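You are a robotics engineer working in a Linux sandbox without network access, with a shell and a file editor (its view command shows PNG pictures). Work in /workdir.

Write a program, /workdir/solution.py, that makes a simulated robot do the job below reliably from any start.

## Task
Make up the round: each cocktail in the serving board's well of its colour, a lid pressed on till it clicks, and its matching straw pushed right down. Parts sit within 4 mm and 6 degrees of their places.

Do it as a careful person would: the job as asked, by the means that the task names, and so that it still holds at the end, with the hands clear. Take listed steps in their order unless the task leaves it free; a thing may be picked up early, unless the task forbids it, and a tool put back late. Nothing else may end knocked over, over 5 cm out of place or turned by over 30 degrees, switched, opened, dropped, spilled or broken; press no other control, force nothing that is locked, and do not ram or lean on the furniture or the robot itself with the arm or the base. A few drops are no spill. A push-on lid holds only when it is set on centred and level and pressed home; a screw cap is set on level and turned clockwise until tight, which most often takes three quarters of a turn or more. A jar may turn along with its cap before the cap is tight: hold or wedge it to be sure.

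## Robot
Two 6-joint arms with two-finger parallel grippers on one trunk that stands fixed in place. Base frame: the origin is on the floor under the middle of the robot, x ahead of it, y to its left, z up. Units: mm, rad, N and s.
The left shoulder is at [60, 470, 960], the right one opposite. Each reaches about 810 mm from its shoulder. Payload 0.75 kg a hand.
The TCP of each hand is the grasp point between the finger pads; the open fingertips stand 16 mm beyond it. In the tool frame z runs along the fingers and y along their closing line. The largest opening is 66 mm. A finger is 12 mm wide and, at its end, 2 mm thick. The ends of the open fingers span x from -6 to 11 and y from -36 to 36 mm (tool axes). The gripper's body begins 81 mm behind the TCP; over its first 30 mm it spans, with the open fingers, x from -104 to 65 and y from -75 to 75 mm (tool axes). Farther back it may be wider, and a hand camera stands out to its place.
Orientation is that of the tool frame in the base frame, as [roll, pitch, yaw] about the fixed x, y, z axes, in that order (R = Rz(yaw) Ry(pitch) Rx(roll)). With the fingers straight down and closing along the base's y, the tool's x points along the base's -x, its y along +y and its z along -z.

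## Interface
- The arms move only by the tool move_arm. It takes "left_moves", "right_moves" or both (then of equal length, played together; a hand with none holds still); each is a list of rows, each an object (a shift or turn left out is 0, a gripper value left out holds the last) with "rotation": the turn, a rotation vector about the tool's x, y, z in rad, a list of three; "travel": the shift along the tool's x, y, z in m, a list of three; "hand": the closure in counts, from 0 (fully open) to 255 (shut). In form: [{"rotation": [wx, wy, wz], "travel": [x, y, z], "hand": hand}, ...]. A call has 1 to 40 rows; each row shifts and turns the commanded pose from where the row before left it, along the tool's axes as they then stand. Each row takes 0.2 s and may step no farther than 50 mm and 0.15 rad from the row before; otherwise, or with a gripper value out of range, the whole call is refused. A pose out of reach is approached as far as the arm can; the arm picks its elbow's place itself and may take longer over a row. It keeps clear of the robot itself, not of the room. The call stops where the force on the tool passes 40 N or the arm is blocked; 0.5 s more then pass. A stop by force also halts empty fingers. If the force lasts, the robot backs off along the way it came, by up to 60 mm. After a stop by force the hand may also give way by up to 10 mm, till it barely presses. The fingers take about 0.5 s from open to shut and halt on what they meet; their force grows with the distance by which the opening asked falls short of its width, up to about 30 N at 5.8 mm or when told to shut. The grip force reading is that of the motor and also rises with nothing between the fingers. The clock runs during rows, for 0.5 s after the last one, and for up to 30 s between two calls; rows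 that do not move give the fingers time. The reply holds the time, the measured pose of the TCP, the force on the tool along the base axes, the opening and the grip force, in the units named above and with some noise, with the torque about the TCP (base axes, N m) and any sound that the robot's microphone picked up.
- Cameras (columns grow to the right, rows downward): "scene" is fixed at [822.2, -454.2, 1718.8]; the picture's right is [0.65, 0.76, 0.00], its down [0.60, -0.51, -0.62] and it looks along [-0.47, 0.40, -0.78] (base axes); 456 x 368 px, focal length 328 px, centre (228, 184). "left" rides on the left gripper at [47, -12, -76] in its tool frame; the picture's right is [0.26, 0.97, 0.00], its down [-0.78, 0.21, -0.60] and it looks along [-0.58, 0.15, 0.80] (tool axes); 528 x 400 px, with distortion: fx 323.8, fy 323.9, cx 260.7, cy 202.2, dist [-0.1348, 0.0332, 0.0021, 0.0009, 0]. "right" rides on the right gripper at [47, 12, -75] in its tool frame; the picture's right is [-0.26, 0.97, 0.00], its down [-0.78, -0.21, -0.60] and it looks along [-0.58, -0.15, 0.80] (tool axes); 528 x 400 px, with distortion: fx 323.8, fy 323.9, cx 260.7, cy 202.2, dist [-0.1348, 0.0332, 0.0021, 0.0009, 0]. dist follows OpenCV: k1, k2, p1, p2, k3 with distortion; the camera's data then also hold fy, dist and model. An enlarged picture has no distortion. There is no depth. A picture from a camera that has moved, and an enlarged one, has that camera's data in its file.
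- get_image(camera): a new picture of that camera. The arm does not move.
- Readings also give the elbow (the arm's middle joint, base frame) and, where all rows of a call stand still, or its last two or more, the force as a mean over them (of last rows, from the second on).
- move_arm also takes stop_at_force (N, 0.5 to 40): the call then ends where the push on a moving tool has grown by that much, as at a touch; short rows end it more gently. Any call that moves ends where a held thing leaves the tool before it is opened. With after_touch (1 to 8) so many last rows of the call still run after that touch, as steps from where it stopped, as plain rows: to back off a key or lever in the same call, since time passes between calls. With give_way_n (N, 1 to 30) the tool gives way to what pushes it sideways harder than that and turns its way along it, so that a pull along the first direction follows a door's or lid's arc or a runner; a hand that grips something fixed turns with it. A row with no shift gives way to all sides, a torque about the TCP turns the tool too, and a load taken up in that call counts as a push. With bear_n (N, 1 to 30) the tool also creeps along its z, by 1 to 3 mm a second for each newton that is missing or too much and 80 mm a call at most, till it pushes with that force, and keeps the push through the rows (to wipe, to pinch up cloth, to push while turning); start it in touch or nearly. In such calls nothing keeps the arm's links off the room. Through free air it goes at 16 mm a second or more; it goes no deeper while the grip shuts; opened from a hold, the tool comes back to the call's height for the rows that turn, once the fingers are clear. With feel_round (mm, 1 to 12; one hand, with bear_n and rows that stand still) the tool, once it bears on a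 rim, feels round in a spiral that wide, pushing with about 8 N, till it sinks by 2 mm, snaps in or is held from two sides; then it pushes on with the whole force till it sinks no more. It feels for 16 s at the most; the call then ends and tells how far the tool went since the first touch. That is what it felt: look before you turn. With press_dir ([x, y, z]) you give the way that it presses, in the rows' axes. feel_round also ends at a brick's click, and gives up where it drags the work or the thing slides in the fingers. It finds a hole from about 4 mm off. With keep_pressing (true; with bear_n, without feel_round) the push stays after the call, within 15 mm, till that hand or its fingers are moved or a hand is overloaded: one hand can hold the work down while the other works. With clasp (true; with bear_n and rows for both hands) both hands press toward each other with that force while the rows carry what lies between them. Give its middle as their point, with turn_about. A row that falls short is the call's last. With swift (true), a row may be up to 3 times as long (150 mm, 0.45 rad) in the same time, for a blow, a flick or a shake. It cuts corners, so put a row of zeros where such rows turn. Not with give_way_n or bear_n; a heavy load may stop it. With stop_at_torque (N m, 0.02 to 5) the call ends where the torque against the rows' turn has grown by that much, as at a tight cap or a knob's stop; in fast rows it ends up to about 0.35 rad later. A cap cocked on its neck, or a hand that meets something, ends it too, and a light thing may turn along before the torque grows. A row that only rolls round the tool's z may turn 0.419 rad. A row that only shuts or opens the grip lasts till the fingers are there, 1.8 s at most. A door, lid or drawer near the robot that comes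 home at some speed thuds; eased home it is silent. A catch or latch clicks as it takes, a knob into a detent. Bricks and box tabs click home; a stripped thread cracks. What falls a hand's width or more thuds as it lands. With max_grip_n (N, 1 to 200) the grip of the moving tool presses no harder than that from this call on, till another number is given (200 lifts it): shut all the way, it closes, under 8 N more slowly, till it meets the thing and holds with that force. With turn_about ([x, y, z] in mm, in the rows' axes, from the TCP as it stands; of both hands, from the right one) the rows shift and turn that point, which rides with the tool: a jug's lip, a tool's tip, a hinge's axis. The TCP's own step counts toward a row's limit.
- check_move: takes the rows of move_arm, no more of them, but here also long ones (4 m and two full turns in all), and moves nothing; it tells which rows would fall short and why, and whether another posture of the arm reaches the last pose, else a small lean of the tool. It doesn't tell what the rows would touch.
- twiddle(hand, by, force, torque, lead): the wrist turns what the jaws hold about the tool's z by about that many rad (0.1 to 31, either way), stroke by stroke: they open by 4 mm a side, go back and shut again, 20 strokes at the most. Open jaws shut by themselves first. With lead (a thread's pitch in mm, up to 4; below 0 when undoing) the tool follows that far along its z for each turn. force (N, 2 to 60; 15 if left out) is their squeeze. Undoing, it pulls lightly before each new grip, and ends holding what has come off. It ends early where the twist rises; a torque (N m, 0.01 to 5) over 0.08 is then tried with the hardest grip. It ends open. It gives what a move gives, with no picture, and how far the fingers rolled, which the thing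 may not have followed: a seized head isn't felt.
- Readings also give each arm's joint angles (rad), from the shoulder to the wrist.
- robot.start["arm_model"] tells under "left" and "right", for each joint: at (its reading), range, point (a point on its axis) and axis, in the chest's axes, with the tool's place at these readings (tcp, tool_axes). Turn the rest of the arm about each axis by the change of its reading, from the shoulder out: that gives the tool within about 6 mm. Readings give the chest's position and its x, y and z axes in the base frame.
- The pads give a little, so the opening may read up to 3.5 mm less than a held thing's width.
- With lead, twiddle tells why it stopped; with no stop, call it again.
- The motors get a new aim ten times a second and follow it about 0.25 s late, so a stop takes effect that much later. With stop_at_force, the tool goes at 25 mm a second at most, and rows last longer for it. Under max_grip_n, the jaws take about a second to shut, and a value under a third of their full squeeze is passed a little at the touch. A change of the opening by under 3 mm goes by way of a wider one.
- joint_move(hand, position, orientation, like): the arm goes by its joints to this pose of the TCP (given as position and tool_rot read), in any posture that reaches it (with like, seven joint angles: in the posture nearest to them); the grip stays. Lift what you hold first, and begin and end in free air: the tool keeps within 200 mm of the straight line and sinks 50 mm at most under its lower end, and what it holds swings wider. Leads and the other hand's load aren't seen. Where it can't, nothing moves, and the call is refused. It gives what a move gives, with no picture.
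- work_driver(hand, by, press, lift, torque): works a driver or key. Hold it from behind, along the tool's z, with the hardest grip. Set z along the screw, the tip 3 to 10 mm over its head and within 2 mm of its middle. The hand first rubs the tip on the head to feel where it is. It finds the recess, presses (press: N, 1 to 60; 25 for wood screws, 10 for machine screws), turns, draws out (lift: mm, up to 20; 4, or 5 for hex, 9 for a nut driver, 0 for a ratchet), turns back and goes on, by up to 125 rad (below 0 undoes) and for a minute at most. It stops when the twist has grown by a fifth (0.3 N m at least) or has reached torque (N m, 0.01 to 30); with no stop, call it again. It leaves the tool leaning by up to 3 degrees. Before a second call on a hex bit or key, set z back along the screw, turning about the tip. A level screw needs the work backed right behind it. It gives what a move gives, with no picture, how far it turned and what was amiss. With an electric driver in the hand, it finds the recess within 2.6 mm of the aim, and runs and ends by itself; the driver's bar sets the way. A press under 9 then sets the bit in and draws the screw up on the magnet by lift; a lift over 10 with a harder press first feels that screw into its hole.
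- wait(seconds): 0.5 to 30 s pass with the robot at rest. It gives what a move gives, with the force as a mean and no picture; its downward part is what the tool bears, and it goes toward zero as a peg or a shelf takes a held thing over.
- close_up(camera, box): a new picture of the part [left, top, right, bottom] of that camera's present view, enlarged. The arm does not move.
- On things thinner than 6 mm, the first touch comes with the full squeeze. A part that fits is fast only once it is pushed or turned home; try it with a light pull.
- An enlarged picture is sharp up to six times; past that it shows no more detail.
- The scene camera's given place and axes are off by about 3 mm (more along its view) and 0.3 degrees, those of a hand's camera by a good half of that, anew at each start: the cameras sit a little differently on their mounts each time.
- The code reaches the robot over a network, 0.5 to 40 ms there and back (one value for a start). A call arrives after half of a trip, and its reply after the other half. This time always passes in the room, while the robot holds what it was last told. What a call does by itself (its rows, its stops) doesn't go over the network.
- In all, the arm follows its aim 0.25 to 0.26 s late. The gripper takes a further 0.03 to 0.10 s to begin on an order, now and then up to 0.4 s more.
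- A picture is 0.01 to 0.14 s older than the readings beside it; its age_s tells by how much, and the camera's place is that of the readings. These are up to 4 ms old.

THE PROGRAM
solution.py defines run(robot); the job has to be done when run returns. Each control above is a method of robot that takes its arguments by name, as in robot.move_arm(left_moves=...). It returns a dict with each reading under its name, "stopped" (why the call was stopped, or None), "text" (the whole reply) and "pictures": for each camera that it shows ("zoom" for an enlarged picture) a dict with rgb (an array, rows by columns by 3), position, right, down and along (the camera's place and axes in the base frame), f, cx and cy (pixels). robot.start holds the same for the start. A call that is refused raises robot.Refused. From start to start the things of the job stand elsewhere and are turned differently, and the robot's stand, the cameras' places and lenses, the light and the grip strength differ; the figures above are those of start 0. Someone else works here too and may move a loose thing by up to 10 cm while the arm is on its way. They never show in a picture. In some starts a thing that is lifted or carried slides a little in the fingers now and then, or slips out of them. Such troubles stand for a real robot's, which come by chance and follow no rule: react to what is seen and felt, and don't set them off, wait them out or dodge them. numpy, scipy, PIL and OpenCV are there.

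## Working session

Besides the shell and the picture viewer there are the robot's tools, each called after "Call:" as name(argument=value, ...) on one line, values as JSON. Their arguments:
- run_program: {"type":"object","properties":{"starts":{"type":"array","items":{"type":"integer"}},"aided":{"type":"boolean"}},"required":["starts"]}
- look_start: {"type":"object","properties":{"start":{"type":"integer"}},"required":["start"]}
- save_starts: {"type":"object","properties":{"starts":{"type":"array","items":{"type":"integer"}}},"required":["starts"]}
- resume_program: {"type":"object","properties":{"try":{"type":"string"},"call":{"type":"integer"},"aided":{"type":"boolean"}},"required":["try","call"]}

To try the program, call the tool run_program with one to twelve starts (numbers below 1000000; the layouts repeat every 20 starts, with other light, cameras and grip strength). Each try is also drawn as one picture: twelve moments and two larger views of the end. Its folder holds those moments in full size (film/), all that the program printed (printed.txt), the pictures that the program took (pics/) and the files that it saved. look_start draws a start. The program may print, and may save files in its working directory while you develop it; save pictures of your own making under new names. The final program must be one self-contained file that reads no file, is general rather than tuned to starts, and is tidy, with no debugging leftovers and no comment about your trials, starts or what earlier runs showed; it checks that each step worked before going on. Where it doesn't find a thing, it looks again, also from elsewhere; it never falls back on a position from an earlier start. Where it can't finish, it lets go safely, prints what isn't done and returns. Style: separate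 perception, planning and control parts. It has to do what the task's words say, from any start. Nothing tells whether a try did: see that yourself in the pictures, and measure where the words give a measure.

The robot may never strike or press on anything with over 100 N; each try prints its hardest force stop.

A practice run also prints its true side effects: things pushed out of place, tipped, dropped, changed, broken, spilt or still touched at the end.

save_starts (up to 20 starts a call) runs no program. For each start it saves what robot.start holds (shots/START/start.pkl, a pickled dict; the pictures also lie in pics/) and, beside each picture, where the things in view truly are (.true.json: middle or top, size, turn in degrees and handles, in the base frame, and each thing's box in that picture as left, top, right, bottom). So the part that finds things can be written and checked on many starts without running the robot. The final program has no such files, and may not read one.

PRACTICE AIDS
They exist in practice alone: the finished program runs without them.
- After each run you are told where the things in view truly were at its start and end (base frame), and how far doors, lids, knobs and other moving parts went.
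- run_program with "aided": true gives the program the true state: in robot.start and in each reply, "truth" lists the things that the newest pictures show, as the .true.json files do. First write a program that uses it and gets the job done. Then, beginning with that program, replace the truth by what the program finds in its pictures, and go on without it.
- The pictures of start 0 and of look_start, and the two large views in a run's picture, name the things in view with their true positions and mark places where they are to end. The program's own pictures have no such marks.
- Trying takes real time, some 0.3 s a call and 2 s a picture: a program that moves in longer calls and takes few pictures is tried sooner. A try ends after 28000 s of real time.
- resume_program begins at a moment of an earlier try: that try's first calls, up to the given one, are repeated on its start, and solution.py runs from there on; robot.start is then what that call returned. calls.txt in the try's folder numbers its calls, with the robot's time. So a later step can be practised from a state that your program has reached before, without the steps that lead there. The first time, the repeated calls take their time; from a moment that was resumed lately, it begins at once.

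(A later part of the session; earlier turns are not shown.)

```bash
cd /workdir; kill 3909; cat src/f_plan.py; cat src/g_control.py
```

```text
# ======================================================================================
# Planning: grips, ways and places to watch from
# ======================================================================================

PAD_MIDDLE = 3.0
STANDOFF, LIFT = 55.0, 45.0
TABLE_ALLOWANCE = 9.0
CLUTTER_TOP = TABLE_Z + 100
RELAY_COST, HANDOVER_COST = 4.0, 8.0


@dataclass(frozen=True)
class Hold:
    """How a kind of thing is held."""

    height: float   # of the pinch, above the thing's foot
    depth: float    # of the pinch, along the fingers from the TCP
    opening: float  # of the fingers before and after the pinch
    width: float    # of the thing at the pinch
    tilts: range    # of the hand, in degrees
    best_tilt: float

    @property
    def pinch(self):
        return np.array([PAD_MIDDLE, 0, self.depth])

    def is_empty(self, gap):
        return gap < 0.3 * self.width

    def tool(self, pose, azimuth, tilt):
        """The tool pose that pinches a thing of this pose."""
        axes = rotation(turn_between(UP, pose.axis)) @ hand_axes(azimuth, tilt)
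        return Pose(pose.apply(UP * self.height) - axes @ self.pinch, axes)


HOLDS = {
    Cup: Hold(52.0, 2.0, 66.0, 55.0, range(10, 56, 5), 25),
    Lid: Hold(20.0, 9.0, 40.0, 2 * SPOUT_RADIUS, range(5, 51, 5), 20),
    Straw: Hold(STRAW_LENGTH - 12, 6.0, 26.0, 2 * STRAW_RADIUS, range(15, 81, 5), 35),
}


def holds_for(thing):
    hold = HOLDS[type(thing)]
    if isinstance(thing.carrier, Hand):
        return [replace(hold, height=height) for height in (90.0, 75.0, 60.0, 45.0)]
    if thing.pose.lies:
        return [replace(hold, height=height, depth=11.0, tilts=range(55, 91, 5), best_tilt=70)
                for height in (122.0, 95.0, 70.0)]
    return [hold]


@dataclass
class Place:
    """Where a thing's foot is to go, in its carrier's frame."""

    carrier: Mount
    spot: np.ndarray
    depth: float = 0.0        # how far the thing sinks in on its way there
    least_pinch: float = 0.0  # the lowest grip on the thing that leaves room for the fingers there

    @property
    def pose(self):
        if self.carrier is None:
            return Pose(self.spot)
        return Pose(self.carrier.pose.apply(self.spot), rotation(turn_between(UP, self.carrier.pose.axis)))

    @property
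    def entry(self):
        """The height above the place at which a thing is lined up."""
        return self.depth + 8

    @property
    def in_air(self):
        return self.carrier is None and self.spot[2] > CLUTTER_TOP

    def short_by(self, hold):
        """How far above the place a thing has to be let go."""
        return max(self.least_pinch - hold.height, 0.0)

    def miss(self, thing):
        """How far a thing is beside the place, where it enters it, and how far above it."""
        above = self.pose.local(thing.pose.pos)[2]
        return norm(self.pose.local(thing.pose.apply(UP * max(self.depth - above, 0)))[:2]), above

    def guides(self, thing):
        aside, above = self.miss(thing)
        return aside < 3.5 and -4 < above < self.depth - 2 and thing.pose.lean < 6 * DEG

    def holds(self, thing):
        return self.guides(thing) and self.miss(thing)[1] < 2.5


def well_place(board, colour):
    return Place(board, board.well(colour), BOARD_SIZE[2] - WELL_FLOOR)


def lid_place(cup):
    return Place(cup, UP * LID_HOME, CUP_HEIGHT - LID_HOME)


def straw_place(lid):
    depth = LID_HOME + LID_HEIGHT - STRAW_HOME
    return Place(lid, UP * (STRAW_HOME - LID_HOME), depth, depth + 18)


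@dataclass
class Errand:
    """One hand takes a thing to a place: to its goal, or to a station on the way there."""

    cost: float
    hand: Hand = None
    thing: Thing = None
    hold: Hold = None
    take: Pose = None   # the tool's pose at the pick
    leave: Pose = None  # and at the place
    place: Place = None
    goal: Place = None
    origin: Pose = None  # where the thing may be put back


def cheapest(errands):
    return min(errands, key=lambda errand: errand.cost, default=Errand(math.inf))


def backed_off(pose, distance=STANDOFF):
    return pose.moved(-distance * pose.axis)


def shortfall(value, least, enough):
    """A cost that is nil for a value that is enough, 4 at the least value, and infinite below it."""
    return math.inf if value < least else 4 * (max(enough - value, 0) / (enough - least)) ** 2


def awkwardness(hand, pose):
    """The cost of a tool pose near the end of the arm's reach, or with a nearly straight wrist."""
    joints, limits = hand.linkage.joints(pose), hand.linkage.limits
    return (shortfall(hand.linkage.spare_reach(pose), 12, 45) + shortfall(joints[4] / DEG, 13, 30)
            + shortfall(np.minimum(joints - limits[:, 0], limits[:, 1] - joints).min() / DEG, 6, 15))


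def distance_between(balls, others):
    return float((cdist(balls[:, :3], others[:, :3]) - balls[:, 3:] - others[:, 3]).min())


def share_in_sight(points, eye, balls):
    return 1 - balls_hide(np.array(points, float), eye, balls).mean()


class Planner:
    def __init__(self, world):
        self.world, self.hands = world, world.cameras.hands
        self.scene_eye = world.cameras.whole["scene"].camera.pos
        self.tried = Counter()

    def other(self, hand):
        return self.hands[SIDES[hand.side == SIDES[0]]]

    def nearest_hand(self, thing):
        return min(self.hands.values(), key=lambda hand: norm(hand.linkage.base.pos - thing.pose.pos))

    def clearance(self, balls, *ignore):
        """The least distance from some balls to the table and the things."""
        gaps = [thing.distance(balls[:, :3]) for thing in self.world.things if not any(map(thing.rides_on, ignore))]
        return float((np.min([balls[:, 2] - TABLE_Z + TABLE_ALLOWANCE, *gaps], 0) - balls[:, 3]).min())

    # ---------------------------------------------------------------- grips

    def stance(self, hand, thing, pose, tool_at, lift, hold):
        """The best azimuth for a hand that holds a thing at a pose, is lifted, and backs off open."""
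        straight = bearing(pose.pos - hand.linkage.base.pos)
        azimuths = [bearing(pose.axis)] if pose.lies else straight + np.array(sorted(range(-70, 71, 10), key=abs)) * DEG
        opened, shut = hand_balls(hold.opening), hand_balls(hold.width)
        giver = thing.carrier.balls if thing.carrier is self.other(hand) and pose.pos[2] > CLUTTER_TOP else None
        options = [(math.inf, None)]
        for azimuth in azimuths:
            tool = tool_at(azimuth)
            poses = [tool, backed_off(tool), tool.moved(UP * lift)]
            cost = max(awkwardness(hand, p) for p in poses) + 3 * (1 - math.cos(azimuth_of(tool) - straight))
            if cost < min(options, key=first)[0]:
                swept = [placed_balls(opened, backed_off(tool, STANDOFF * share)) for share in (0, 0.2, 0.5, 1)]
                swept += [placed_balls(shut, tool.moved(UP * lift * share)) for share in (0, 0.5, 1)]
                room = self.clearance(np.vstack(swept), thing)
                if giver is not None:
                    room = min(room, distance_between(hand.arm_balls(tool, hold.opening), giver) - 10)
                options.append((cost + shortfall(room, 3, 16), tool))
        return min(options, key=first)

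    def errand(self, hand, thing, place):
        """The best grip with which one hand can take a thing to a place; grips that failed cost more."""
        lift = 0.0 if isinstance(thing.carrier, Hand) or place.guides(thing) else LIFT
        best = Errand(math.inf)
        for hold in holds_for(thing):
            short_by = place.short_by(hold)
            stops = (place.pose.moved(UP * short_by), place.entry - short_by), (thing.pose, lift)
            for tilt in sorted(hold.tilts, key=lambda t: abs(t - hold.best_tilt)):
                cost = ((tilt - hold.best_tilt) / 18) ** 2 + short_by / 25 + self.tried[hand, thing, tilt // 10]
                tools = []
                for pose, rise in stops:
                    if cost < best.cost:
                        extra, tool = self.stance(hand, thing, pose, lambda a: hold.tool(pose, a, tilt * DEG),
                                                  rise, hold)
                        cost, tools = cost + extra, [tool] + tools
                if cost < best.cost:
                    best = Errand(cost, hand, thing, hold, *tools, place, place, thing.pose)
        return best

    def discourage(self, errand):
        tilt = round(180 - (errand.origin.inverse() @ errand.take).lean / DEG)
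        self.tried[errand.hand, errand.thing, tilt // 10] += 1

    def stations(self, thing, in_air=False):
        """Free places just before the board, where one hand can leave a thing for the other."""
        board = self.world.board.pose
        before = -math.copysign(BOARD_SIZE[1] / 2 + LID_RADIUS + 12, board.rot[0, 1])
        if in_air:
            return [Place(None, board.apply([x, before / 2, 165])) for x in range(-120, 121, 60)]
        spots = board.apply([(x, before, 0) for x in range(-150, 151, 60)]) * [1, 1, 0] + UP * TABLE_Z
        others = [other for other in self.world.things if other is not thing]
        return [Place(None, spot) for spot in spots if spot[0] > self.world.nearest - 15
                and min(other.distance([spot + UP * LID_SKIRT])[0] for other in others) > LID_RADIUS + 10]

    def bring(self, thing, goal):
        """The errand that takes a thing to its goal, or to a station from which the other hand goes on."""
        best = cheapest(self.errand(hand, thing, goal) for hand in self.hands.values())
        hand = self.nearest_hand(thing)
        for station in self.stations(thing, isinstance(thing, Straw)):
            toll = HANDOVER_COST if station.in_air else RELAY_COST
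            leg = self.errand(hand, thing, station) if best.cost > toll else best
            if leg.cost + toll < best.cost:
                seat, thing.pose = thing.seat, station.pose
                onward = self.errand(self.other(hand), thing, goal)
                thing.seat = seat
                best = cheapest([best, replace(leg, cost=leg.cost + toll + onward.cost, goal=goal)])
        return best

    def urgency(self, errand):
        """Things that change sides come first, and far places before those that would be in their way."""
        last = errand.hand if errand.place is errand.goal else self.other(errand.hand)
        return last is not self.nearest_hand(errand.thing), norm(errand.goal.pose.pos - last.linkage.base.pos)

    def delivery(self, errand):
        """The pose for a held thing at its place, turned about its axis as suits the hand; or None."""
        place, grasp = errand.place, errand.thing.seat.inverse()
        short_by = place.short_by(errand.hold)
        pose = place.pose.moved(UP * short_by)
        _, tool = self.stance(errand.hand, errand.thing, pose,
                              lambda a: pose @ Pose((0, 0, 0), rotation(UP * (a - azimuth_of(grasp)))) @ grasp,
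                              place.entry - short_by, errand.hold)
        return tool and tool @ errand.thing.seat

    # ---------------------------------------------------------------- ways

    def route(self, hand, goal):
        """Legs that lead to a goal: up, across over everything, and down."""
        held = [thing for thing in self.world.things if thing.carrier is hand]
        balls = np.vstack([hand_balls(hand.gap)] + [placed_balls(thing.balls, thing.seat) for thing in held])
        other, ends = self.other(hand).balls, (hand.pose, goal)
        lows = [(placed_balls(balls, end)[:, 2] - balls[:, 3]).min() for end in ends]
        apart = min(35, *(distance_between(hand.arm_balls(end, hand.gap), other) for end in ends))
        upright = any(isinstance(thing, Cup) for thing in held)
        options = []
        for rise, bend in itertools.product(range(0, 151, 15), (0, 70, 140) if upright else (0, None, 70, 140)):
            start, end = (self.within_reach(hand, end.moved(UP * max(CLUTTER_TOP + rise - low, 0)))
                          for end, low in zip(ends, lows))
            way = self.way(hand, start, end, bend)
            swept = np.vstack([placed_balls(balls, pose) for pose in way])
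            joints = np.array([hand.linkage.joints(pose) for pose in way]) / DEG
            flaw = min(self.clearance(swept, *self.hands.values()) - 18,
                       (swept[:, 2] - swept[:, 3]).min() - CLUTTER_TOP + 12,
                       min(distance_between(hand.arm_balls(pose, hand.gap), other) for pose in way[::2]) - apart + 5,
                       3 * (min(map(hand.linkage.spare_reach, way)) - 8), 3 * (joints[:, 4].min() - 12),
                       3 * (170 - np.abs(joints).max()), 60 - np.abs(np.diff(joints, axis=0)).max(), 0)
            options.append((flaw, [start, way, goal]))
            if flaw == 0:
                break
        return max(options, key=first)[1]

    @staticmethod
    def way(hand, start, end, bend):
        """Poses on a line that is bent toward the shoulder; with no bend given, a swing of the joints."""
        shares = np.linspace(0, 1, 8 + int(norm(end.pos - start.pos) / 20))
        if bend is None:
            here, there = hand.linkage.joints(start), hand.linkage.joints(end)
            return [hand.linkage.tool(here + share * (there - here)) for share in shares]
        inward = unit(flat(2 * hand.linkage.base.pos - start.pos - end.pos))
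        return [start.toward(end, share).moved(inward * bend * math.sin(math.pi * share)) for share in shares]

    @staticmethod
    def within_reach(hand, pose):
        inward = unit(flat(hand.linkage.base.pos - pose.pos))
        for _ in range(100):
            if hand.linkage.spare_reach(pose) < 12:
                pose = pose.moved(2 * inward)
        return pose

    # ---------------------------------------------------------------- places to wait and to watch from

    def rest(self, hand):
        """A drawn-back tool pose that leaves the table in the scene camera's sight."""
        shoulder = hand.linkage.base.pos
        inward = -math.copysign(1, shoulder[1])
        table = spots(range(250, 601, 50), range(-560, 561, 40), [TABLE_Z + 20])
        options = []
        for swing, distance in itertools.product(range(-30, 71, 20), (200, 270)):
            spot = flat(shoulder) + distance * heading(inward * swing * DEG) + UP * (TABLE_Z + 250)
            tool = Pose(spot, hand_axes(bearing([420, 0.3 * shoulder[1], 0] - spot), 15 * DEG))
            seen = share_in_sight(table, self.scene_eye, hand.arm_balls(tool, FULL_GAP) + [0, 0, 0, 15])
            options.append((awkwardness(hand, tool) + ((swing - 20) / 60) ** 2 - 60 * seen, tool))
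        return min(options, key=first)[1]

    def lookouts(self, hand):
        """Tool poses from which a hand's camera sees its half of the table, part by part."""
        shoulder = hand.linkage.base.pos
        inward = -math.copysign(1, shoulder[1])
        tools = [Pose(flat(shoulder) + distance * heading(inward * swing * DEG) + UP * (TABLE_Z + 260),
                      hand_axes(inward * turn * DEG, 0.0))
                 for swing, distance, turn in ((0, 220, 0), (45, 300, 10), (65, 450, 20), (15, 380, 60))]
        return [tool for tool in tools
                if distance_between(hand.arm_balls(tool, FULL_GAP), self.other(hand).balls) > 35]

    def post(self, errand):
        """Where the idle hand waits: clear of the working arm, with its camera on the errand's place."""
        worker, hand = errand.hand, self.other(errand.hand)
        over = [pose.moved(UP * 110) for pose in (errand.take, errand.leave)]
        stops = [worker.pose, errand.take, errand.leave, backed_off(errand.take), backed_off(errand.leave)]
        stops += [over[0].toward(over[1], share) for share in np.linspace(0, 1, 6)]
        swept = np.vstack([worker.arm_balls(pose, FULL_GAP) for pose in stops])
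        at_place = worker.arm_balls(errand.leave.moved(UP * errand.place.entry), errand.hold.width)
        target = errand.place.pose.apply(UP * errand.place.entry)
        scenery = target + np.array(spots((-30, 0, 30), (-30, 0, 30), (-20, 20)))
        lens, glance = self.world.cameras.whole[hand.side].offset.pos, 30 * DEG

        def cost(tool):
            eye, balls = tool.apply(lens), hand.arm_balls(tool, FULL_GAP)
            sight = unit(eye - target)
            askew = norm(turn_between(-sight, tool.rot @ [-math.sin(glance), 0, math.cos(glance)]))
            return (awkwardness(hand, tool) + shortfall(distance_between(balls, swept), 25, 60)
                    + shortfall(self.clearance(balls, *self.hands.values()), 25, 60)
                    + shortfall(tool.pos[2] - CLUTTER_TOP, 20, 50) + shortfall(-askew / DEG, -22, -8)
                    - 20 * share_in_sight(scenery, self.scene_eye, balls + [0, 0, 0, 15])
                    - 6 * share_in_sight(scenery, eye, at_place)
                    + 3 * max(sight @ unit(self.scene_eye - target), 0) ** 4
                    + ((math.asin(sight[2]) / DEG - 33) / 15) ** 2 + abs(norm(eye - target) - 330) / 100)

        options = [(cost(hand.pose) - 1.5, hand.pose), (1e3, self.rest(hand))]
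        outward = math.copysign(1, hand.linkage.base.pos[1])
        for swing, rise, distance in itertools.product(range(70, 161, 15), (24, 33, 42), (330, 400, 480, 560)):
            sight = heading(outward * swing * DEG) * math.cos(rise * DEG) + UP * math.sin(rise * DEG)
            axes = hand_axes(bearing(-sight), (90 - rise) * DEG - glance)
            tool = Pose(target + distance * sight - axes @ lens, axes)
            options.append((cost(tool), tool))
        return min(options, key=first)[1]

# ======================================================================================
# Control: moving soft arms exactly
# ======================================================================================


class Trouble(Exception):
    """A step that did not work."""


class Arm:
    """Drives one arm. All goals are true poses; the joints' sag and friction are made up for."""

    # For each joint: how far it hangs behind its aim, how far the aim must lead before it
    # moves (the shoulder's at full stretch), and how far it gives for each N mm.
    SAG = np.array([0.0, 0.0, 12.0, 0.0, -24.0, 0.0]) * 1e-3
    PLAY = np.array([2.2, 18.0, 5.0, 3.0, 4.3, 2.5]) * 1e-3
    GIVE = np.array([23.0, 3.8, 3.0, 40.0, 16.0, 40.0]) * 1e-6

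    def __init__(self, robot, hands, side):
        self.robot, self.hands, self.side = robot, hands, side
        self.hand = hands[side]
        self.linkage = self.hand.linkage
        self.lead = np.zeros(6)
        self.push = 0.0
        self.closure = 0
        self.sounds = ""

    def __str__(self):
        return self.side + " arm"

    def play(self, joints):
        stretch = (math.sin(joints[1]) + math.sin(joints[1] + joints[2])) / 2
        return self.PLAY * [1, max(stretch, 0.3), 1, 1, 1, 1]

    def aim(self, joints, lead, push=0.0):
        """The command that holds the joints at these angles and pushes down with that force."""
        play = self.play(joints)
        strain = self.GIVE * -push * self.linkage.jacobian(joints)[2]
        return self.linkage.tool(joints + self.SAG + play * (lead - [0, 1, 0, 0, 0, 0]) + strain)

    def send(self, aims):
        """Plays the commands that follow the first one."""
        rows = []
        for here, there in zip(aims, aims[1:]):
            step = here.step_to(there)
            parts = math.ceil(max(norm(step[:3]) / 48, norm(step[3:]) / 0.14, 1e-9))
            for part in range(parts):
                axes = here.toward(there, part / parts).rot
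                rows.append({"travel": (step[:3] @ axes / parts / 1000).tolist(),
                             "rotation": (step[3:] @ axes / parts).tolist(), "hand": self.closure})
        for index in range(0, len(rows), 40):
            try:
                reply = self.robot.move_arm(**{self.side + "_moves": rows[index:index + 40]})
            except self.robot.Refused as refusal:
                raise Trouble(f"a move of the {self} was refused: {refusal}") from refusal
            for hand in self.hands.values():
                hand.note(reply)
            self.sounds += str(reply.get("heard", ""))
            if reply["stopped"] or "out of reach" in reply["text"]:
                self.push = 0.0
                raise Trouble(f"the {self} was stopped: {reply['stopped'] or 'out of reach'}")

    def move(self, *legs, pace=32.0):
        """Follows legs (a pose, or a list of poses), easing in and out of each."""
        stops = [self.hand.read]
        joints = self.linkage.joints(stops[0])
        aims = [self.aim(joints, self.lead, self.push)]
        for leg in legs:
            stops = stops[-1:] + [self.hand.reading_at(pose) for pose in (leg if isinstance(leg, list) else [leg])]
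            times = np.cumsum([0] + [self.rows_for(a, b, pace) for a, b in zip(stops, stops[1:])])
            count = math.ceil(1.5 * max(times[-1], 0.7))
            for share in np.arange(1, count + 1) / count:
                at = np.interp(share ** 2 * (3 - 2 * share) * times[-1], times, np.arange(len(times)))
                index = min(int(at), len(stops) - 2)
                last, joints = joints, self.linkage.joints(stops[index].toward(stops[index + 1], at - index))
                self.lead = np.clip(self.lead + (joints - last) / 0.0006, -1, 1)
                aims.append(self.aim(joints, self.lead, self.push))
        self.send(aims)

    def rows_for(self, here, there, pace):
        step, swing = here.step_to(there), self.linkage.joints(there) - self.linkage.joints(here)
        return max(norm(step[:3]) / pace, norm(step[3:]) / 0.1, np.abs(swing).max() / 0.2, 1e-6)

    def settle(self, goal, level=0.8, height=1.5, turn=0.8 * DEG, tries=5):
        """Creeps up to a nearby goal until the tool is within the given bounds of it."""
        for _ in range(tries):
            miss = self.hand.pose.step_to(goal)
            good = np.array([norm(miss[:2]) < level, abs(miss[2]) < height, norm(miss[3:]) < turn])
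            if good.all():
                return True
            miss *= np.repeat([1, not good[1], not good[2]], [2, 1, 3]) * (1.0 if norm(miss[:3]) > 4 else 0.75)
            self.move(self.hand.pose.moved(miss[:3], miss[3:]))
        return False

    def press(self, force):
        """Brings the downward push to a force, in such a way that nothing is pushed sideways."""
        joints = self.linkage.joints(self.hand.read)
        pushes = np.linspace(self.push, force, 2 + int(abs(force - self.push) / 2.5))
        self.push = force
        self.send([self.aim(joints, self.lead, push) for push in [*pushes, force, force]])

    def open_to(self, gap):
        """Sets the fingers to an opening; 0 grips what lies between them."""
        closure = round(255 * (1 - gap / FULL_GAP))
        if closure != self.closure:
            self.closure = closure
            self.send([self.hand.read] * 3)
```

```bash
cd /workdir; cat src/h_job.py; cat dev/debug.py; cat dev/sum.sh; ls runs
```

```text
# ======================================================================================
# The job
# ======================================================================================


class Job:
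    PATIENCE = 16  # fresh looks at the table
    TRIES = 6      # setbacks with one thing; at every third it is put back

    def __init__(self, robot):
        self.hands = {side: Hand(robot.start, side) for side in SIDES}
        self.arms = {hand: Arm(robot, self.hands, side) for side, hand in self.hands.items()}
        self.cameras = Cameras(robot, self.hands)
        self.world = World(self.cameras)
        self.planner = Planner(self.world)
        self.sighted = set()
        self.clicked = set()  # the cups on which a lid has clicked home
        self.in_hand = {}
        self.setbacks = Counter()

    # ---------------------------------------------------------------- state of the round

    def seated(self, colour):
        cup, board = self.world.cups[colour], self.world.board
        return cup in self.world.things and cup.carrier is board and well_place(board, colour).holds(cup)

    def lid_on(self, colour):
        """The lid that has clicked onto a colour's cup, if any."""
        cup = self.world.cups[colour]
        return next((lid for lid in self.world.lids if lid.carrier is cup and cup in self.clicked), None)

    def straw_in(self, colour):
        straw, lid = self.world.straws[colour], self.lid_on(colour)
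        return bool(lid) and straw.carrier is lid and straw_place(lid).holds(straw)

    def undone(self):
        steps = (("cocktail is not in its well", self.seated), ("cocktail has no lid pressed on", self.lid_on),
                 ("straw is not pushed down", self.straw_in))
        return [f"the {colour} {text}" for text, done in steps for colour in COLOURS if not done(colour)]

    def wanted(self):
        """Step by step, what is left to do: pairs of the things that would serve and their place."""
        world = self.world
        if world.board in world.missing:
            return
        yield [([world.cups[c]], well_place(world.board, c)) for c in COLOURS if not self.seated(c)]
        loose = [lid for lid in world.lids if lid not in map(self.lid_on, COLOURS)]
        yield [([lid for lid in loose if lid.carrier is world.cups[c]] or loose, lid_place(world.cups[c]))
               for c in COLOURS if self.seated(c) and not self.lid_on(c)]
        yield [([world.straws[c]], straw_place(self.lid_on(c))) for c in COLOURS
               if self.lid_on(c) and not self.straw_in(c)]

    def next_errand(self):
        """An errand of the earliest step that is still open, or None."""
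        usable = [thing for thing in self.world.things if self.setbacks[thing] < self.TRIES]
        for step in self.wanted() if len(self.sighted) == 2 else ():
            errands = [cheapest(self.planner.bring(thing, place) for thing in things if thing in usable)
                       for things, place in step]
            errands = [errand for errand in errands if errand.cost < math.inf]
            if errands:
                return max(errands, key=self.planner.urgency)
        return None

    # ---------------------------------------------------------------- looking

    def travel(self, hand, goal):
        if norm(hand.pose.step_to(goal) * [1, 1, 1, 200, 200, 200]) > 20:
            self.arms[hand].move(*self.planner.route(hand, goal), pace=22 if hand in self.in_hand else 32)

    def make_way(self, errand):
        """Sends the idle hand to where it is out of the way and can watch."""
        idle = self.planner.other(errand.hand)
        self.travel(idle, self.planner.post(errand))
        self.arms[idle].open_to(FULL_GAP)

    def hand_view(self, hand):
        """A picture from a hand, or None as long as it is not known where that hand truly is."""
        view = self.cameras.take(hand.side)
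        if hand in self.sighted or self.world.sight_hand(view):
            self.sighted.add(hand)
            return view
        return None

    def survey(self):
        """Finds the things from the scene camera, and with the hands' cameras those that it misses."""
        free = [hand for hand in self.hands.values() if hand not in self.in_hand]
        for hand in sorted(free, key=lambda hand: abs(hand.pose.pos[1])):
            self.travel(hand, self.planner.rest(hand))
            self.arms[hand].open_to(FULL_GAP)
        views = self.cameras.tiles()
        self.world.survey(views, checking=True)
        if len(self.sighted) < 2:
            self.world.reconcile(views + [view for view in map(self.hand_view, free) if view])
        else:
            self.world.look(views)
        for hand in free:
            for pose in self.planner.lookouts(hand):
                if self.world.missing or hand not in self.sighted:
                    self.travel(hand, pose)
                    view = self.hand_view(hand)
                    if view and self.world.look([view]):
                        self.world.survey([view], checking=False)
            self.travel(hand, self.planner.rest(hand))

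    def watch(self, thing, place, support=None):
        """Measures a thing and its place from all three cameras."""
        ends = np.array([place.pose.apply(UP * place.depth), thing.pose.pos, thing.pose.apply(UP * thing.height)])
        centre, radius = (ends.min(0) + ends.max(0)) / 2, norm(np.ptp(ends, axis=0)) / 2 + 45
        views = [self.cameras.enlarge("scene", centre, radius)]
        views += [self.cameras.enlarge(side, centre, radius) if norm(hand.pose.pos - centre) > 170
                  else self.cameras.take(side) for side, hand in self.hands.items()]
        if not self.world.look(views, thing, support):
            raise Trouble(f"the {thing} or its place is not where it should be")

    def find_again(self, thing, hand, with_neighbours):
        """Measures a thing from the hand that is about to grip it."""
        views = [self.cameras.take(hand.side)]
        if not self.world.look(views, thing):
            if not self.world.is_held(thing):
                self.world.refute(thing)
            raise Trouble(f"the {thing} is not where it was")
        for other in self.world.moved_neighbours(thing, views) if with_neighbours else ():
            self.world.lose(other)
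            raise Trouble(f"the {other} next to the {thing} is not where it was")

    # ---------------------------------------------------------------- handling

    def pick(self, errand):
        hand, thing, hold, arm = errand.hand, errand.thing, errand.hold, self.arms[errand.hand]
        grasp, giver = thing.pose.inverse() @ errand.take, self.arms.get(thing.carrier)
        arm.open_to(hold.opening)
        self.travel(hand, backed_off(errand.take))
        for distance, level, height in ((STANDOFF, 1.5, 3.0), (0.0, 1.0, 2.0)):
            self.find_again(thing, hand, with_neighbours=distance > 0)
            arm.settle(backed_off(thing.pose @ grasp, distance), level, height, 1.5 * DEG)
            if distance:
                arm.move(thing.pose @ grasp, pace=14)
        arm.open_to(0)
        if not hold.width - 5 < hand.gap < hold.width + 4:
            raise Trouble(f"the {thing} was not gripped")
        thing.put(thing.pose, hand, HELD)
        self.in_hand[hand] = errand
        if giver:
            del self.in_hand[giver.hand]
            giver.open_to(hold.opening)
            giver.move(backed_off(giver.hand.pose, 1.5 * STANDOFF), pace=14)
        elif not errand.place.guides(thing):
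            arm.move(hand.pose.moved(UP * LIFT), pace=14)

    def check_grip(self, errand):
        """Makes sure that the thing is still held, and notes where along it the pinch now is."""
        if errand.hold.is_empty(errand.hand.gap):
            raise Trouble(f"the {errand.thing} slipped out of the fingers")
        errand.hold = replace(errand.hold, height=errand.thing.seat.local(errand.hold.pinch)[2])

    def line_up(self, errand):
        """Brings the held thing right over its place. Returns the tool pose for any height over it."""
        hand, thing, place, arm = errand.hand, errand.thing, errand.place, self.arms[errand.hand]
        pose = thing.pose if place.guides(thing) else self.planner.delivery(errand)
        if pose is None:
            raise Trouble(f"the {arm} cannot bring the {thing} to its place")

        def tool(height):
            spin = rotation(turn_between(thing.pose.axis, place.pose.axis)) @ thing.pose.rot
            return Pose(place.pose.apply(UP * height), spin) @ thing.seat.inverse()

        if place.guides(thing):
            return tool
        over = Pose(place.pose.apply(UP * place.entry), pose.rot) @ thing.seat.inverse()
        arm.move(*self.planner.route(hand, over.moved(UP * 5))[:-1], pace=22)
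        for _ in range(5):
            self.check_grip(errand)
            self.watch(thing, place, place.carrier)
            aside, above = place.miss(thing)
            close = aside < 3 and above < place.entry + 8 and norm(thing.pose.axis - place.pose.axis) < 2 * DEG
            if close or place.in_air:
                return tool
            arm.move(tool(np.clip(above, place.entry, place.entry + 20)), tool(place.entry + 3), pace=14)
            arm.settle(tool(place.entry + 2), 1.5, 3.0, 1.2 * DEG)
        raise Trouble(f"the {thing} could not be lined up")

    def is_home(self, errand):
        if isinstance(errand.place.carrier, Cup):
            return "snap" in self.arms[errand.hand].sounds
        aside, above = errand.place.miss(errand.thing)
        return aside < 5 and above < errand.place.short_by(errand.hold) + 3.5

    def sink(self, errand, tool):
        """Lowers the lined-up thing and presses it home; tells whether it got there."""
        thing, place, arm = errand.thing, errand.place, self.arms[errand.hand]
        self.check_grip(errand)
        short_by = place.short_by(errand.hold)
        if not place.guides(thing):
            arm.move(tool(place.depth + 4), pace=9)
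            arm.settle(tool(place.depth + 3), 0.8, 2.5)
        for height in [h for h in (place.depth - 8, place.depth - 25) if h > short_by + 8] + [short_by + 2]:
            if height < place.miss(thing)[1]:
                arm.move(tool(height), pace=3 if height > place.depth - 10 else 9)
                if place.miss(thing)[1] > height + 6:
                    return False
        if short_by:
            return True
        click = isinstance(place.carrier, Cup)
        for force in (2.0, 4.0, 6.0, 9.0) + (13.0, 18.0) * click:
            aside = flat(tool(0).pos - errand.hand.pose.pos)
            if click and norm(aside) > 1.2 and not self.is_home(errand):
                arm.move(errand.hand.pose.moved(0.8 * aside))
            arm.press(force)
            if self.is_home(errand) and (click or place.miss(thing)[1] < 1.2) and (force > 2 or not place.carrier):
                break
        home = self.is_home(errand)
        arm.press(0.0)
        return home

    def release(self, errand, pose, carrier):
        """Lets go of a thing, which comes to rest at a pose on a carrier, and backs off."""
        arm = self.arms[errand.hand]
        errand.thing.put(pose, carrier, SEATED if carrier else STANDING)
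        del self.in_hand[errand.hand]
        arm.open_to(errand.hold.opening)
        arm.move(backed_off(errand.hand.pose), pace=14)

    def leave_at_place(self, errand):
        thing, place = errand.thing, errand.place
        if isinstance(place.carrier, Cup):
            self.clicked.add(place.carrier)
        off = np.clip(flat(place.pose.local(thing.pose.pos)), -1, 1)
        self.release(errand, place.pose @ Pose(off), place.carrier)

    def deliver(self, errand):
        thing, place, arm = errand.thing, errand.place, self.arms[errand.hand]
        for _ in range(3):
            arm.sounds = ""
            tool = self.line_up(errand)
            if self.sink(errand, tool):
                self.check_grip(errand)
                self.leave_at_place(errand)
                self.watch(thing, place)
                if place is errand.goal and not place.holds(thing):
                    raise Trouble(f"the {thing} did not come to rest in its place")
                return
            arm.move(tool(place.entry + 5), pace=9)
        raise Trouble(f"the {thing} does not go home")

    def carry_out(self, errand):
        """Does an errand, and the other hand's part after it if it ends at a station."""
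        thing, giving = errand.thing, isinstance(errand.thing.carrier, Hand)
        try:
            if errand.hand not in self.in_hand:
                if not giving:
                    self.make_way(errand)
                self.pick(errand)
            if giving:
                self.make_way(errand)
            if errand.place.in_air:
                self.line_up(errand)
            else:
                self.deliver(errand)
            onward = errand.place is not errand.goal and self.planner.errand(
                self.planner.other(errand.hand), thing, errand.goal)
            if onward and onward.cost == math.inf:
                raise Trouble(f"the {thing} cannot be taken over")
        except Trouble:
            self.setbacks[thing] += 1
            self.planner.discourage(errand)
            raise
        if onward:
            self.carry_out(onward)

    def put_back(self, errand):
        """Frees a hand: sets its thing down where it came from, or else on the table."""
        hand, thing, arm = errand.hand, errand.thing, self.arms[errand.hand]
        origin = errand.origin
        if origin.pos[2] > CLUTTER_TOP:
            spot = min(self.planner.stations(thing) or [errand.goal], key=lambda s: norm(s.pose.pos - origin.pos))
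            origin = Pose(spot.pose.pos, origin.rot)
        tool = origin @ thing.seat.inverse()
        self.travel(hand, tool.moved(UP * LIFT))
        arm.settle(tool.moved(UP * LIFT))
        arm.move(tool, pace=9)
        arm.settle(tool, 2.0, 1.5, tries=2)
        self.release(errand, origin, None)
        self.world.lose(thing)

    # ---------------------------------------------------------------- the whole

    def regroup(self):
        """After a trouble: takes stock of what the hands hold, and gets them clear of the things."""
        for hand, arm in self.arms.items():
            arm.press(0.0)
            errand = self.in_hand.get(hand)
            if errand and errand.hold.is_empty(hand.gap):
                del self.in_hand[hand]
                self.world.lose(errand.thing)
            elif errand and not errand.place.in_air and self.is_home(errand):
                self.leave_at_place(errand)
            elif errand:
                aside, above = errand.place.miss(errand.thing)
                if aside < 15 and above < errand.place.entry:
                    arm.move(hand.pose.moved(UP * (errand.place.entry + 5 - above)), pace=9)
            if hand not in self.in_hand and self.planner.clearance(hand.balls) < 20:
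                arm.open_to(max(hand.gap, min(hand.gap + 15, FULL_GAP) if arm.closure == 255 else 0))
                arm.move(backed_off(hand.pose), pace=14)

    def work(self):
        """Does all that can be done from what is known; tells whether there was anything."""
        busy = bool(self.in_hand)
        for errand in list(self.in_hand.values()):
            if self.setbacks[errand.thing] % 3 == 0:
                self.put_back(errand)
                return True
            self.carry_out(errand)
        while errand := self.next_errand():
            self.carry_out(errand)
            busy = True
        return busy

    def make_round(self):
        """Works until a fresh look finds the round made up, or two in a row find nothing that can be done."""
        idle = 0
        for _ in range(self.PATIENCE):
            try:
                self.regroup()
                self.survey()
                idle = 0 if self.work() else idle + 1
                if idle > bool(self.undone()):
                    return
            except Trouble as trouble:
                print("Trouble:", trouble)

    def let_go(self):
        for hand, arm in self.arms.items():
            try:
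                if hand in self.in_hand:
                    self.put_back(self.in_hand[hand])
                self.travel(hand, self.planner.rest(hand))
            except Trouble as trouble:
                print("Trouble:", trouble)


def run(robot):
    job = Job(robot)
    job.make_round()
    job.let_go()
    for line in job.undone():
        print("Not done:", line)


# ---- development hooks (not part of the final program)
import time as _t, pickle as _p
np.set_printoptions(precision=1,suppress=True,linewidth=200)
_S={'n':0,'truth':None,'clock':0,'log':open('log.txt','w'),'pics':0}
def _log(*a): print(f"{_S['clock']:6.1f}",*a,file=_S['log'],flush=True)
def _draw(fit,view):
    im=view.rgb.copy()
    for s in fit.sights([view]):
        m,c=s.measure(3)
        for p,a,b in zip(s.pixels,m,c):
            cv2.circle(im,tuple(int(v*16) for v in p-8/16),12,(0,255,0) if abs(a)<1.5 and b>.3 else (255,0,255),-1,cv2.LINE_AA,4)
    return im
def _save(fit,views):
    H=max(v.rgb.shape[0] for v in views)
    im=np.hstack([np.pad(_draw(fit,v),((0,H-v.rgb.shape[0]),(0,0),(0,0))) for v in views])
    cv2.imwrite(f"f{_S['n']:03}.jpg",im[...,::-1],[1,88]);_S['n']+=1
def _tr(t):
    c=t.pose.apply(UP*t.height/2);o=f"{t} {c} ln{t.pose.lean/DEG:.1f}"
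    key={Cup:f'{t.colour} cocktail',Lid:'cup lid',Straw:f'{t.colour} straw',Board:'serving board',Stand:'straw stand'}[type(t)]
    x=[x for x in _S['truth'] or [] if x['name']==key]
    if x:x=min(x,key=lambda x:norm(c-x['centre']));o+=f" T{x['centre']-c}/{x['tilt']}"
    return o
def _wrap(cls,name,after):
    f=getattr(cls,name)
    def g(self,*a,**k):
        r=f(self,*a,**k);after(self,r,*a,**k);return r
    setattr(cls,name,g)
def _before(cls,name,before):
    f=getattr(cls,name)
    def g(self,*a,**k):
        before(self,*a,**k);return f(self,*a,**k)
    setattr(cls,name,g)
def _look(w,r,views,thing=None,support=None):
    f=w.fit(views);m=[(str(t),*f.match([t])) for t in w.things if t not in(thing,support)]
    _log(f" look f{_S['n']}",'ok' if r else 'FAILED',*[_tr(t)+' m'+','.join('%.2f/%d'%f.match([t],[v]) for v in views) for t in (thing,support) if t],*['[%s %.2f/%d]'%x for x in m if x[1]<.4 and x[2]>=40]);_save(f,views)
_wrap(World,'look',_look)
_wrap(World,'slide',lambda w,r,s,v:r and _log('  slide',r))
def _survey(w,r,views,**k):
    f=w.fit(views);_log(f" survey f{_S['n']} missing",[str(t) for t in w.missing],' '.join('%.2f'%f.match([t])[0] for t in w.things));_save(f,views)
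_wrap(World,'survey',_survey);_wrap(World,'reconcile',_survey)
_wrap(World,'sight_hand',lambda w,r,v:(_log(f" sight f{_S['n']}",r,v.mount.side,v.mount.read.step_to(v.mount.pose)*[1,1,1,57,57,57],'%.2f/%d'%w.fit([v]).match()),_save(w.fit([v]),[v])))
_before(Job,'pick',lambda j,e:_log('PICK',e.hand.side,e.thing,f'cost {e.cost:.1f} tilt {180-e.take.lean/DEG:.0f} az {azimuth_of(e.take)/DEG:.0f} h {e.hold.height}','to',e.place.carrier,e.place.pose.pos,e.place is e.goal))
_before(Job,'sink',lambda j,e,t:_log('  sink from',e.place.pose.local(e.thing.pose.pos),'gap',e.hand.gap,'pinch %.1f'%e.hold.height))
_wrap(Job,'sink',lambda j,r,e,t:_log('  sunk',r,e.place.pose.local(e.thing.pose.pos),j.arms[e.hand].sounds))
_wrap(Job,'deliver',lambda j,r,e:_log('  placed',e.place.pose.local(e.thing.pose.pos),'holds',e.place.holds(e.thing)))
_before(Job,'put_back',lambda j,e:_log('PUT BACK',e.thing))
_wrap(Job,'regroup',lambda j,r:_log('REGROUP',[str(e.thing) for e in j.in_hand.values()]))
def _pr(a,r,f):
    e=_S['job'].in_hand.get(a.hand)
    if e:_log(f'   press {f}',e.place.pose.local(e.thing.pose.pos),np.array(_S['last'].get(a.side+'_mean force',0)))
_wrap(Arm,'press',_pr)
_before(Job,'make_round',lambda j:_S.update(job=j))
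_ti=Trouble.__init__
def _tinit(self,*a): Exception.__init__(self,*a);_log('TROUBLE',*a)
Trouble.__init__=_tinit
def _mv(a,r,*x,**k):
    e=_S['job'].in_hand.get(a.hand)
    if e and _S.get('sinking'):_log('   moved',e.place.pose.local(e.thing.pose.pos),np.array(_S['last'].get(a.side+'_ft_force',0)))
_wrap(Arm,'move',_mv)
_before(Job,'sink',lambda *a:_S.update(sinking=1));_wrap(Job,'sink',lambda *a:_S.update(sinking=0))
_wrap(World,'seek',lambda w,r,t,*a:_S['clock']>30 and _log('  seek',_tr(t),'on',t.carrier,'MISSING' if t in w.missing else ''))
class _Pk(_p.Pickler):
    def persistent_id(s,o):
        if isinstance(o,type) and globals().get(o.__name__) is o and o.__module__==__name__: return o.__name__
        if isinstance(o,_Robot): return '_robot'
class _Up(_p.Unpickler):
    def persistent_load(s,k): return _S['robot'] if k=='_robot' else globals()[k]
def _ckpt(j,*a):
    for v in j.cameras.whole.values(): v.rgb=v.lab=v.screen=None;v._slopes={};v._tints={}
    with open(f"ck{_S['calls']:03}.pkl",'wb') as f:_Pk(f).dump(j)
_before(Job,'carry_out',_ckpt);_before(Job,'regroup',lambda j:_S['calls'] and _ckpt(j))
_S['calls']=0
class _Robot:
    def __init__(s,r): s.r=r;s.start=r.start;s.Refused=r.Refused
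    def __getattr__(s,name):
        def g(**k):
            _S['calls']+=1;r=getattr(s.r,name)(**k)
            if r.get('truth') and r.get('pictures'):_S['truth']=r['truth']
            _S['clock']=r.get('clock',_S['clock']);_S['pics']+=bool(r.get('pictures'))
            x=[l for l in r['text'].split('\n') if l.strip() and not l.startswith(('clock','left_','right_','chest')) and 'joints allow' not in l] if name=='move_arm' else []
            if name=='move_arm':_S['last']=r
            if x:_log('   TEXT',x)
            return r
        return g
_run=run
def run(robot):
    t=_t.time();c=_t.process_time();R=_S['robot']=_Robot(robot)
    try:
        if robot.start.get('clock',0)>1: exec(open('/workdir/dev/resume.py').read(),globals())
        else:_run(R)
    finally:_log(f"END real {_t.time()-t:.0f} cpu {_t.process_time()-c:.0f} pics {_S['pics']}")
#!/bin/bash
for d in /workdir/runs/$1_start*; do echo "== $(basename $d) $(tail -1 $d/log.txt)"; grep -E "TROUBLE|FAILED|sunk False|slide|seek|PUT BACK|missing \['" $d/log.txt | cut -c1-170 | head -${2:-12}; done
002_start1
003_start4
004_start5
005_start0
006_start0
006_start3
007_start0
008_start0
009_start0
010_start0
011_start0
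011_start1
012_start1
013_start1
014_start1
015_start0
015_start1
015_start4
015_start7
016_start10
016_start11
016_start2
016_start3
016_start5
016_start6
016_start8
016_start9
017_start12
017_start13
017_start14
017_start15
017_start16
017_start17
017_start18
017_start19
017_start20
017_start21
017_start24
017_start27
```

```bash
cd /workdir; grep -n -B22 -A14 "did not come to rest" runs/017_start12/log.txt | cut -c1-220 | head -70; ls runs/017_start12 | head -80 | tr '\n' ' '
```

```text
calls.txt ck010.pkl ck046.pkl ck076.pkl ck107.pkl ck140.pkl ck167.pkl ck198.pkl ck227.pkl ck261.pkl ck289.pkl ck319.pkl ck349.pkl ck381.pkl ck407.pkl ck434.pkl f000.jpg f001.jpg f002.jpg f003.jpg f004.jpg f005.jpg f006.jpg f007.jpg f008.jpg f009.jpg f010.jpg f011.jpg f012.jpg f013.jpg f014.jpg f015.jpg f016.jpg f017.jpg f018.jpg f019.jpg f020.jpg f021.jpg f022.jpg f023.jpg f024.jpg f025.jpg f026.jpg f027.jpg f028.jpg f029.jpg f030.jpg f031.jpg f032.jpg f033.jpg f034.jpg f035.jpg f036.jpg f037.jpg f038.jpg f039.jpg f040.jpg f041.jpg f042.jpg f043.jpg f044.jpg f045.jpg f046.jpg f047.jpg f048.jpg f049.jpg f050.jpg f051.jpg f052.jpg f053.jpg f054.jpg f055.jpg f056.jpg f057.jpg f058.jpg f059.jpg f060.jpg f061.jpg f062.jpg f063.jpg 
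```

```bash
cd /workdir; grep -n -B16 -A8 "sunk False" runs/017_start19/log.txt | cut -c1-200 | head -50;  echo; grep -n -B10 -A4 "FAILED" runs/017_start20/log.txt | cut -c1-200 | head -50
```

```text
37- 123.5   sunk True [ 0.6 -1.5 -0.1] 
38- 126.4  look f13 ok yellow cup [379.4 -61.5 895.1] ln0.2 T[ 0.6  5.5 -0.1]/0 m0.94/106,0.86/64,0.90/106
39- 126.4   placed [ 0.8 -1.4 -0.1] holds True
40- 130.8 PICK right red cup cost 0.1 tilt 25 az -8 h 52.0 to board [ 382.1 -146.1  856.2] True
41- 136.4  look f14 ok red cup [ 381.6 -517.1  889. ] ln0.0 T[4.4 5.1 0. ]/0 m0.95/120
42- 139.4  look f15 ok red cup [ 381.6 -517.   889. ] ln0.0 T[4.4 5.  0. ]/0 m0.87/127
43- 150.8  look f16 ok red cup [ 383.7 -150.6  986.6] ln0.7 T[1.3 5.6 0.4]/1 m0.98/92,0.93/73,0.98/98 board [ 369.1 -103.6  864.2] ln0.0 T[ 1.9  5.6 -0.2]/0 m0.93/160,0.99/136,0.94/62
44- 154.9  look f17 ok red cup [ 382.5 -144.9  928.6] ln0.5 T[1.5 5.9 0.4]/0 m0.90/92,0.89/71,0.97/97 board [ 369.1 -103.7  864.2] ln0.0 T[ 1.9  5.7 -0.2]/0 m0.90/110,1.00/104,0.94/67
45- 154.9   sink from [ 0.8  1.7 33.4] gap 51.8 pinch 51.5
46- 156.9    moved [ 0.4  0.3 29.4] [0.4 0.6 0.7]
47- 157.8    moved [-1.2 -0.7 24.6] [1.3 0.7 2.7]
48- 158.7    moved [-1.  -1.2 21.8] [-4.9 -4.5 -1.6]
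49- 159.7    moved [-1.1 -1.1 23.6] [-2.3 -0.6 -2.6]
50- 160.6    moved [-0.6 -0.8 23.9] [-3.5 -4.6 -0.7]
51- 162.1    moved [ 3.3  1.1 17.6] [-0.5 -0.8  5.7]
52- 163.3    moved [ 6.3  5.4 16.6] [-2.8 -4.3 19.8]
53: 163.3   sunk False [ 6.3  5.4 16.6] 
54- 166.8  look f18 ok red cup [ 386.4 -145.5  991.1] ln1.2 T[ 0.6  4.5 -0.1]/4 m0.87/91,0.60/73,0.52/97 board [ 365.4 -105.9  864.2] ln0.0 T[-0.4  3.9 -0.2]/0 m0.87/152,0.58/125,0.87/46
55- 171.9  look f19 ok red cup [ 377.4 -148.4  927.5] ln1.4 T[-0.4  4.4 -0.5]/3 m0.75/93,0.70/70,0.48/97 board [ 365.  -106.4  864.2] ln0.0 T[ 0.   4.4 -0.2]/0 m0.91/106,0.99/91,0.91/69
56- 171.9   sink from [-0.1  0.2 32.3] gap 51.5 pinch 51.8
57- 174.5    moved [ 0.9  1.2 26.8] [ 5.6  5.6 -1.9]
58- 175.4    moved [ 1.3  0.1 26.6] [ 5.1  5.9 -1.5]
59- 176.3    moved [ 1.1 -0.3 27.3] [ 7.2  5.2 -1.9]
60- 177.2    moved [ 0.5  0.2 27.3] [ 4.3  4.  -3.6]
61- 179.2    moved [-1.9  1.9 15. ] [-0.7 -1.   1. ]

31- 115.9    moved [-1.1 -0.3  2.2] [ 0.9 -1.1  1.3]
32- 117.1    press 2.0 [-1.3  0.3 -0.4] [ 1.5 -0.8  4.3]
33- 118.2    press 4.0 [-1.3  0.4 -0.5] [ 1.1 -0.4  6.7]
34- 119.6    press 0.0 [-1.5  0.4 -0.4] [-2.7  2.6  1. ]
35- 119.6   sunk True [-1.5  0.4 -0.4] 
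36- 122.4  look f13 ok teal cup [468.4 128.1 895.1] ln0.1 T[ 1.6  8.9 -0.1]/0 m0.84/58,0.91/106,0.91/106
37- 122.4   placed [-1.5 -0.1 -0. ] holds True
38- 127.2 PICK right yellow cup cost 0.8 tilt 35 az -10 h 52.0 to board [474.3  42.1 856.2] True
39- 133.5  look f14 ok yellow cup [ 373.2 -356.1  889. ] ln0.0 T[ 5.8 10.1 -0. ]/0 m0.95/118
40- 136.6  look f15 ok yellow cup [ 373. -356.  889.] ln0.0 T[ 6. 10. -0.]/0 m0.81/121
41: 149.3  look f16 FAILED yellow cup [481.8  43.4 983.9] ln0.7 T[ 5.2 10.6 -7.9]/14 m0.27/92,0.07/72,0.18/91 board [465.3  -1.4 864.2] ln0.0 T[ 2.7  8.4 -0.2]/0 m0.92/179,0.78/137,0.50/4
42- 149.3 TROUBLE the yellow cup or its place is not where it should be
43- 153.7    press 0.0 [ 7.5  1.  89.2] [-6.8 -8.4 -3.3]
44- 153.7 REGROUP ['yellow cup']
45- 158.0  survey f17 missing [] 0.88 0.62 0.98 0.78 0.38 0.92 0.89 0.87 0.87 0.91 0.70 0.79 0.68 0.94
46- 158.0  look f18 ok
47: 167.3  look f19 FAILED yellow cup [474.6  39.4 991.8] ln0.4 T[ 3.4 11.6 -8.8]/13 m0.30/86,0.06/66,0.13/91 board [465.2  -1.5 864.2] ln0.0 T[ 2.8  8.5 -0.2]/0 m0.93/176,0.74/145,0.00/3
48- 167.3 TROUBLE the yellow cup or its place is not where it should be
49- 172.0    press 0.0 [ 0.5 -2.2 96.7] [8.  9.7 1.3]
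50- 172.0 REGROUP ['yellow cup']
51- 176.3  survey f20 missing [] 0.89 0.95 0.93 0.95 0.43 0.95 0.88 0.88 0.88 0.90 0.96 1.00 0.89 1.00
52- 176.3  look f21 ok
53: 186.0  look f22 FAILED yellow cup [470.4  37.8 986. ] ln0.3 T[ 3.6 11.2 -9. ]/11 m0.47/85,0.09/65,0.15/92 board [465.2  -1.5 864.2] ln0.0 T[ 2.8  8.5 -0.2]/0 m0.93/174,0.81/143,0.00/7
54- 186.0 TROUBLE the yellow cup or its place is not where it should be
55- 190.7    press 0.0 [-3.7 -4.2 91. ] [-4.9 -6.  -2.6]
56- 190.7 REGROUP ['yellow cup']
57- 194.9  survey f23 missing [] 0.90 0.93 0.96 0.96 0.57 0.95 0.88 0.88 0.85 0.90 0.98 0.94 0.88 1.00
```

```bash
cd /workdir; grep -n -B22 -A8 -m1 "TROUBLE" runs/017_start12/log.txt | cut -c1-220 | head -70; sed -n 43,66p runs/017_start19/log.txt | cut -c1-100 | head -3; grep -h "sink from" runs/01[67]_*/log.txt | wc -l
```

```text
51- 162.4   sunk True [-0.4 -1.4 -0. ] 
52- 166.1  look f18 ok yellow cup [487.4  39.1 894.7] ln0.1 T[-5.4  4.9  0.3]/0 m0.78/102,0.90/106,0.93/106
53- 166.1   placed [-0.4 -1.  -0.2] holds True
54- 166.1 PICK right red cup cost 0.0 tilt 25 az 13 h 52.0 to board [491.6 -45.9 855.8] True
55- 173.0  look f19 ok red cup [ 528.6 -361.7  889. ] ln0.0 T[-5.6  5.7  0. ]/0 m0.99/120
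56- 176.8  look f20 ok red cup [ 528.6 -361.6  889. ] ln0.0 T[-5.6  5.6  0. ]/0 m0.95/118
57- 185.7  look f21 ok red cup [494.8 -43.3 988.5] ln0.3 T[-5.8  5.3  0.5]/0 m0.91/67,0.93/73,0.95/96 board [478.6  -3.4 863.8] ln0.0 T[-5.6  4.4  0.2]/0 m0.98/202,0.93/160,0.95/43
58- 189.6  look f22 ok red cup [492.  -46.8 926.4] ln0.5 T[-6.   4.8  0.6]/0 m0.88/66,0.89/65,0.89/94 board [478.5  -3.4 863.8] ln0.0 T[-5.5  4.4  0.2]/0 m0.96/164,0.97/116,0.95/63
59- 189.6   sink from [ 0.6 -0.7 31.6] gap 51.8 pinch 51.8
60- 191.7    moved [-0.9 -1.8 25.3] [-8.  -7.9 -2.3]
61- 192.6    moved [-0.6 -1.2 24.8] [-7.5 -7.7 -2.8]
62- 193.6    moved [ 0.4  0.1 25.4] [-7.4 -7.2 -2.2]
63- 194.5    moved [ 0.7  0.1 25.7] [ 2.6  1.4 -4.2]
64- 195.4    moved [ 0.3  0.6 26.1] [ 4.9  3.8 -2.5]
65- 196.3    moved [-0.   0.1 25.6] [10.3  9.1 -1.5]
66- 198.0    moved [-0.5  1.1 12.6] [ 5.4  4.9 -0.4]
67- 199.6    moved [-1.4 -0.1  1.7] [-3.2 -3.4 -0.5]
68- 200.7    press 2.0 [-1.7 -1.3 -0.2] [-1.5 -1.   0.2]
69- 201.9    press 4.0 [-2.7 -2.3 -2.9] [-0.1  0.6  0.9]
70- 203.2    press 0.0 [-2.8 -2.7 -3.6] [-3.2 -3.2 -1.9]
71- 203.2   sunk True [-2.8 -2.7 -3.6] 
72- 206.0  look f23 FAILED red cup [490.6 -46.9 894.8] ln0.0 T[-16.6  -5.1   7.2]/57 m0.07/98,0.02/104,0.03/106
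73: 206.0 TROUBLE the red cup or its place is not where it should be
74- 212.7 REGROUP []
75- 222.6   seek red cup [490.6 -46.9 894.8] ln0.0 T[-16.6  -5.1   7.2]/57 on None MISSING
76- 222.6  survey f24 missing ['red cup'] 0.79 0.90 1.00 0.85 0.94 0.88 0.91 0.90 0.89 0.46 0.46 0.84 0.49
77- 222.6  look f25 ok
78- 231.4  look f26 ok
79- 231.4   seek red cup [490.6 -46.9 894.8] ln0.0 T[-16.6  -5.1   7.2]/57 on None MISSING
80- 231.4  survey f27 missing ['red cup'] 0.00 0.96 0.00 0.00 0.00 0.88 0.88 0.90 0.00 0.95 0.97 0.67 1.00
81- 235.6  look f28 ok
 150.8  look f16 ok red cup [ 383.7 -150.6  986.6] ln0.7 T[1.3 5.6 0.4]/1 m0.98/92,0.93/73,0.98/98 b
 154.9  look f17 ok red cup [ 382.5 -144.9  928.6] ln0.5 T[1.5 5.9 0.4]/0 m0.90/92,0.89/71,0.97/97 b
 154.9   sink from [ 0.8  1.7 33.4] gap 51.8 pinch 51.5
251
```

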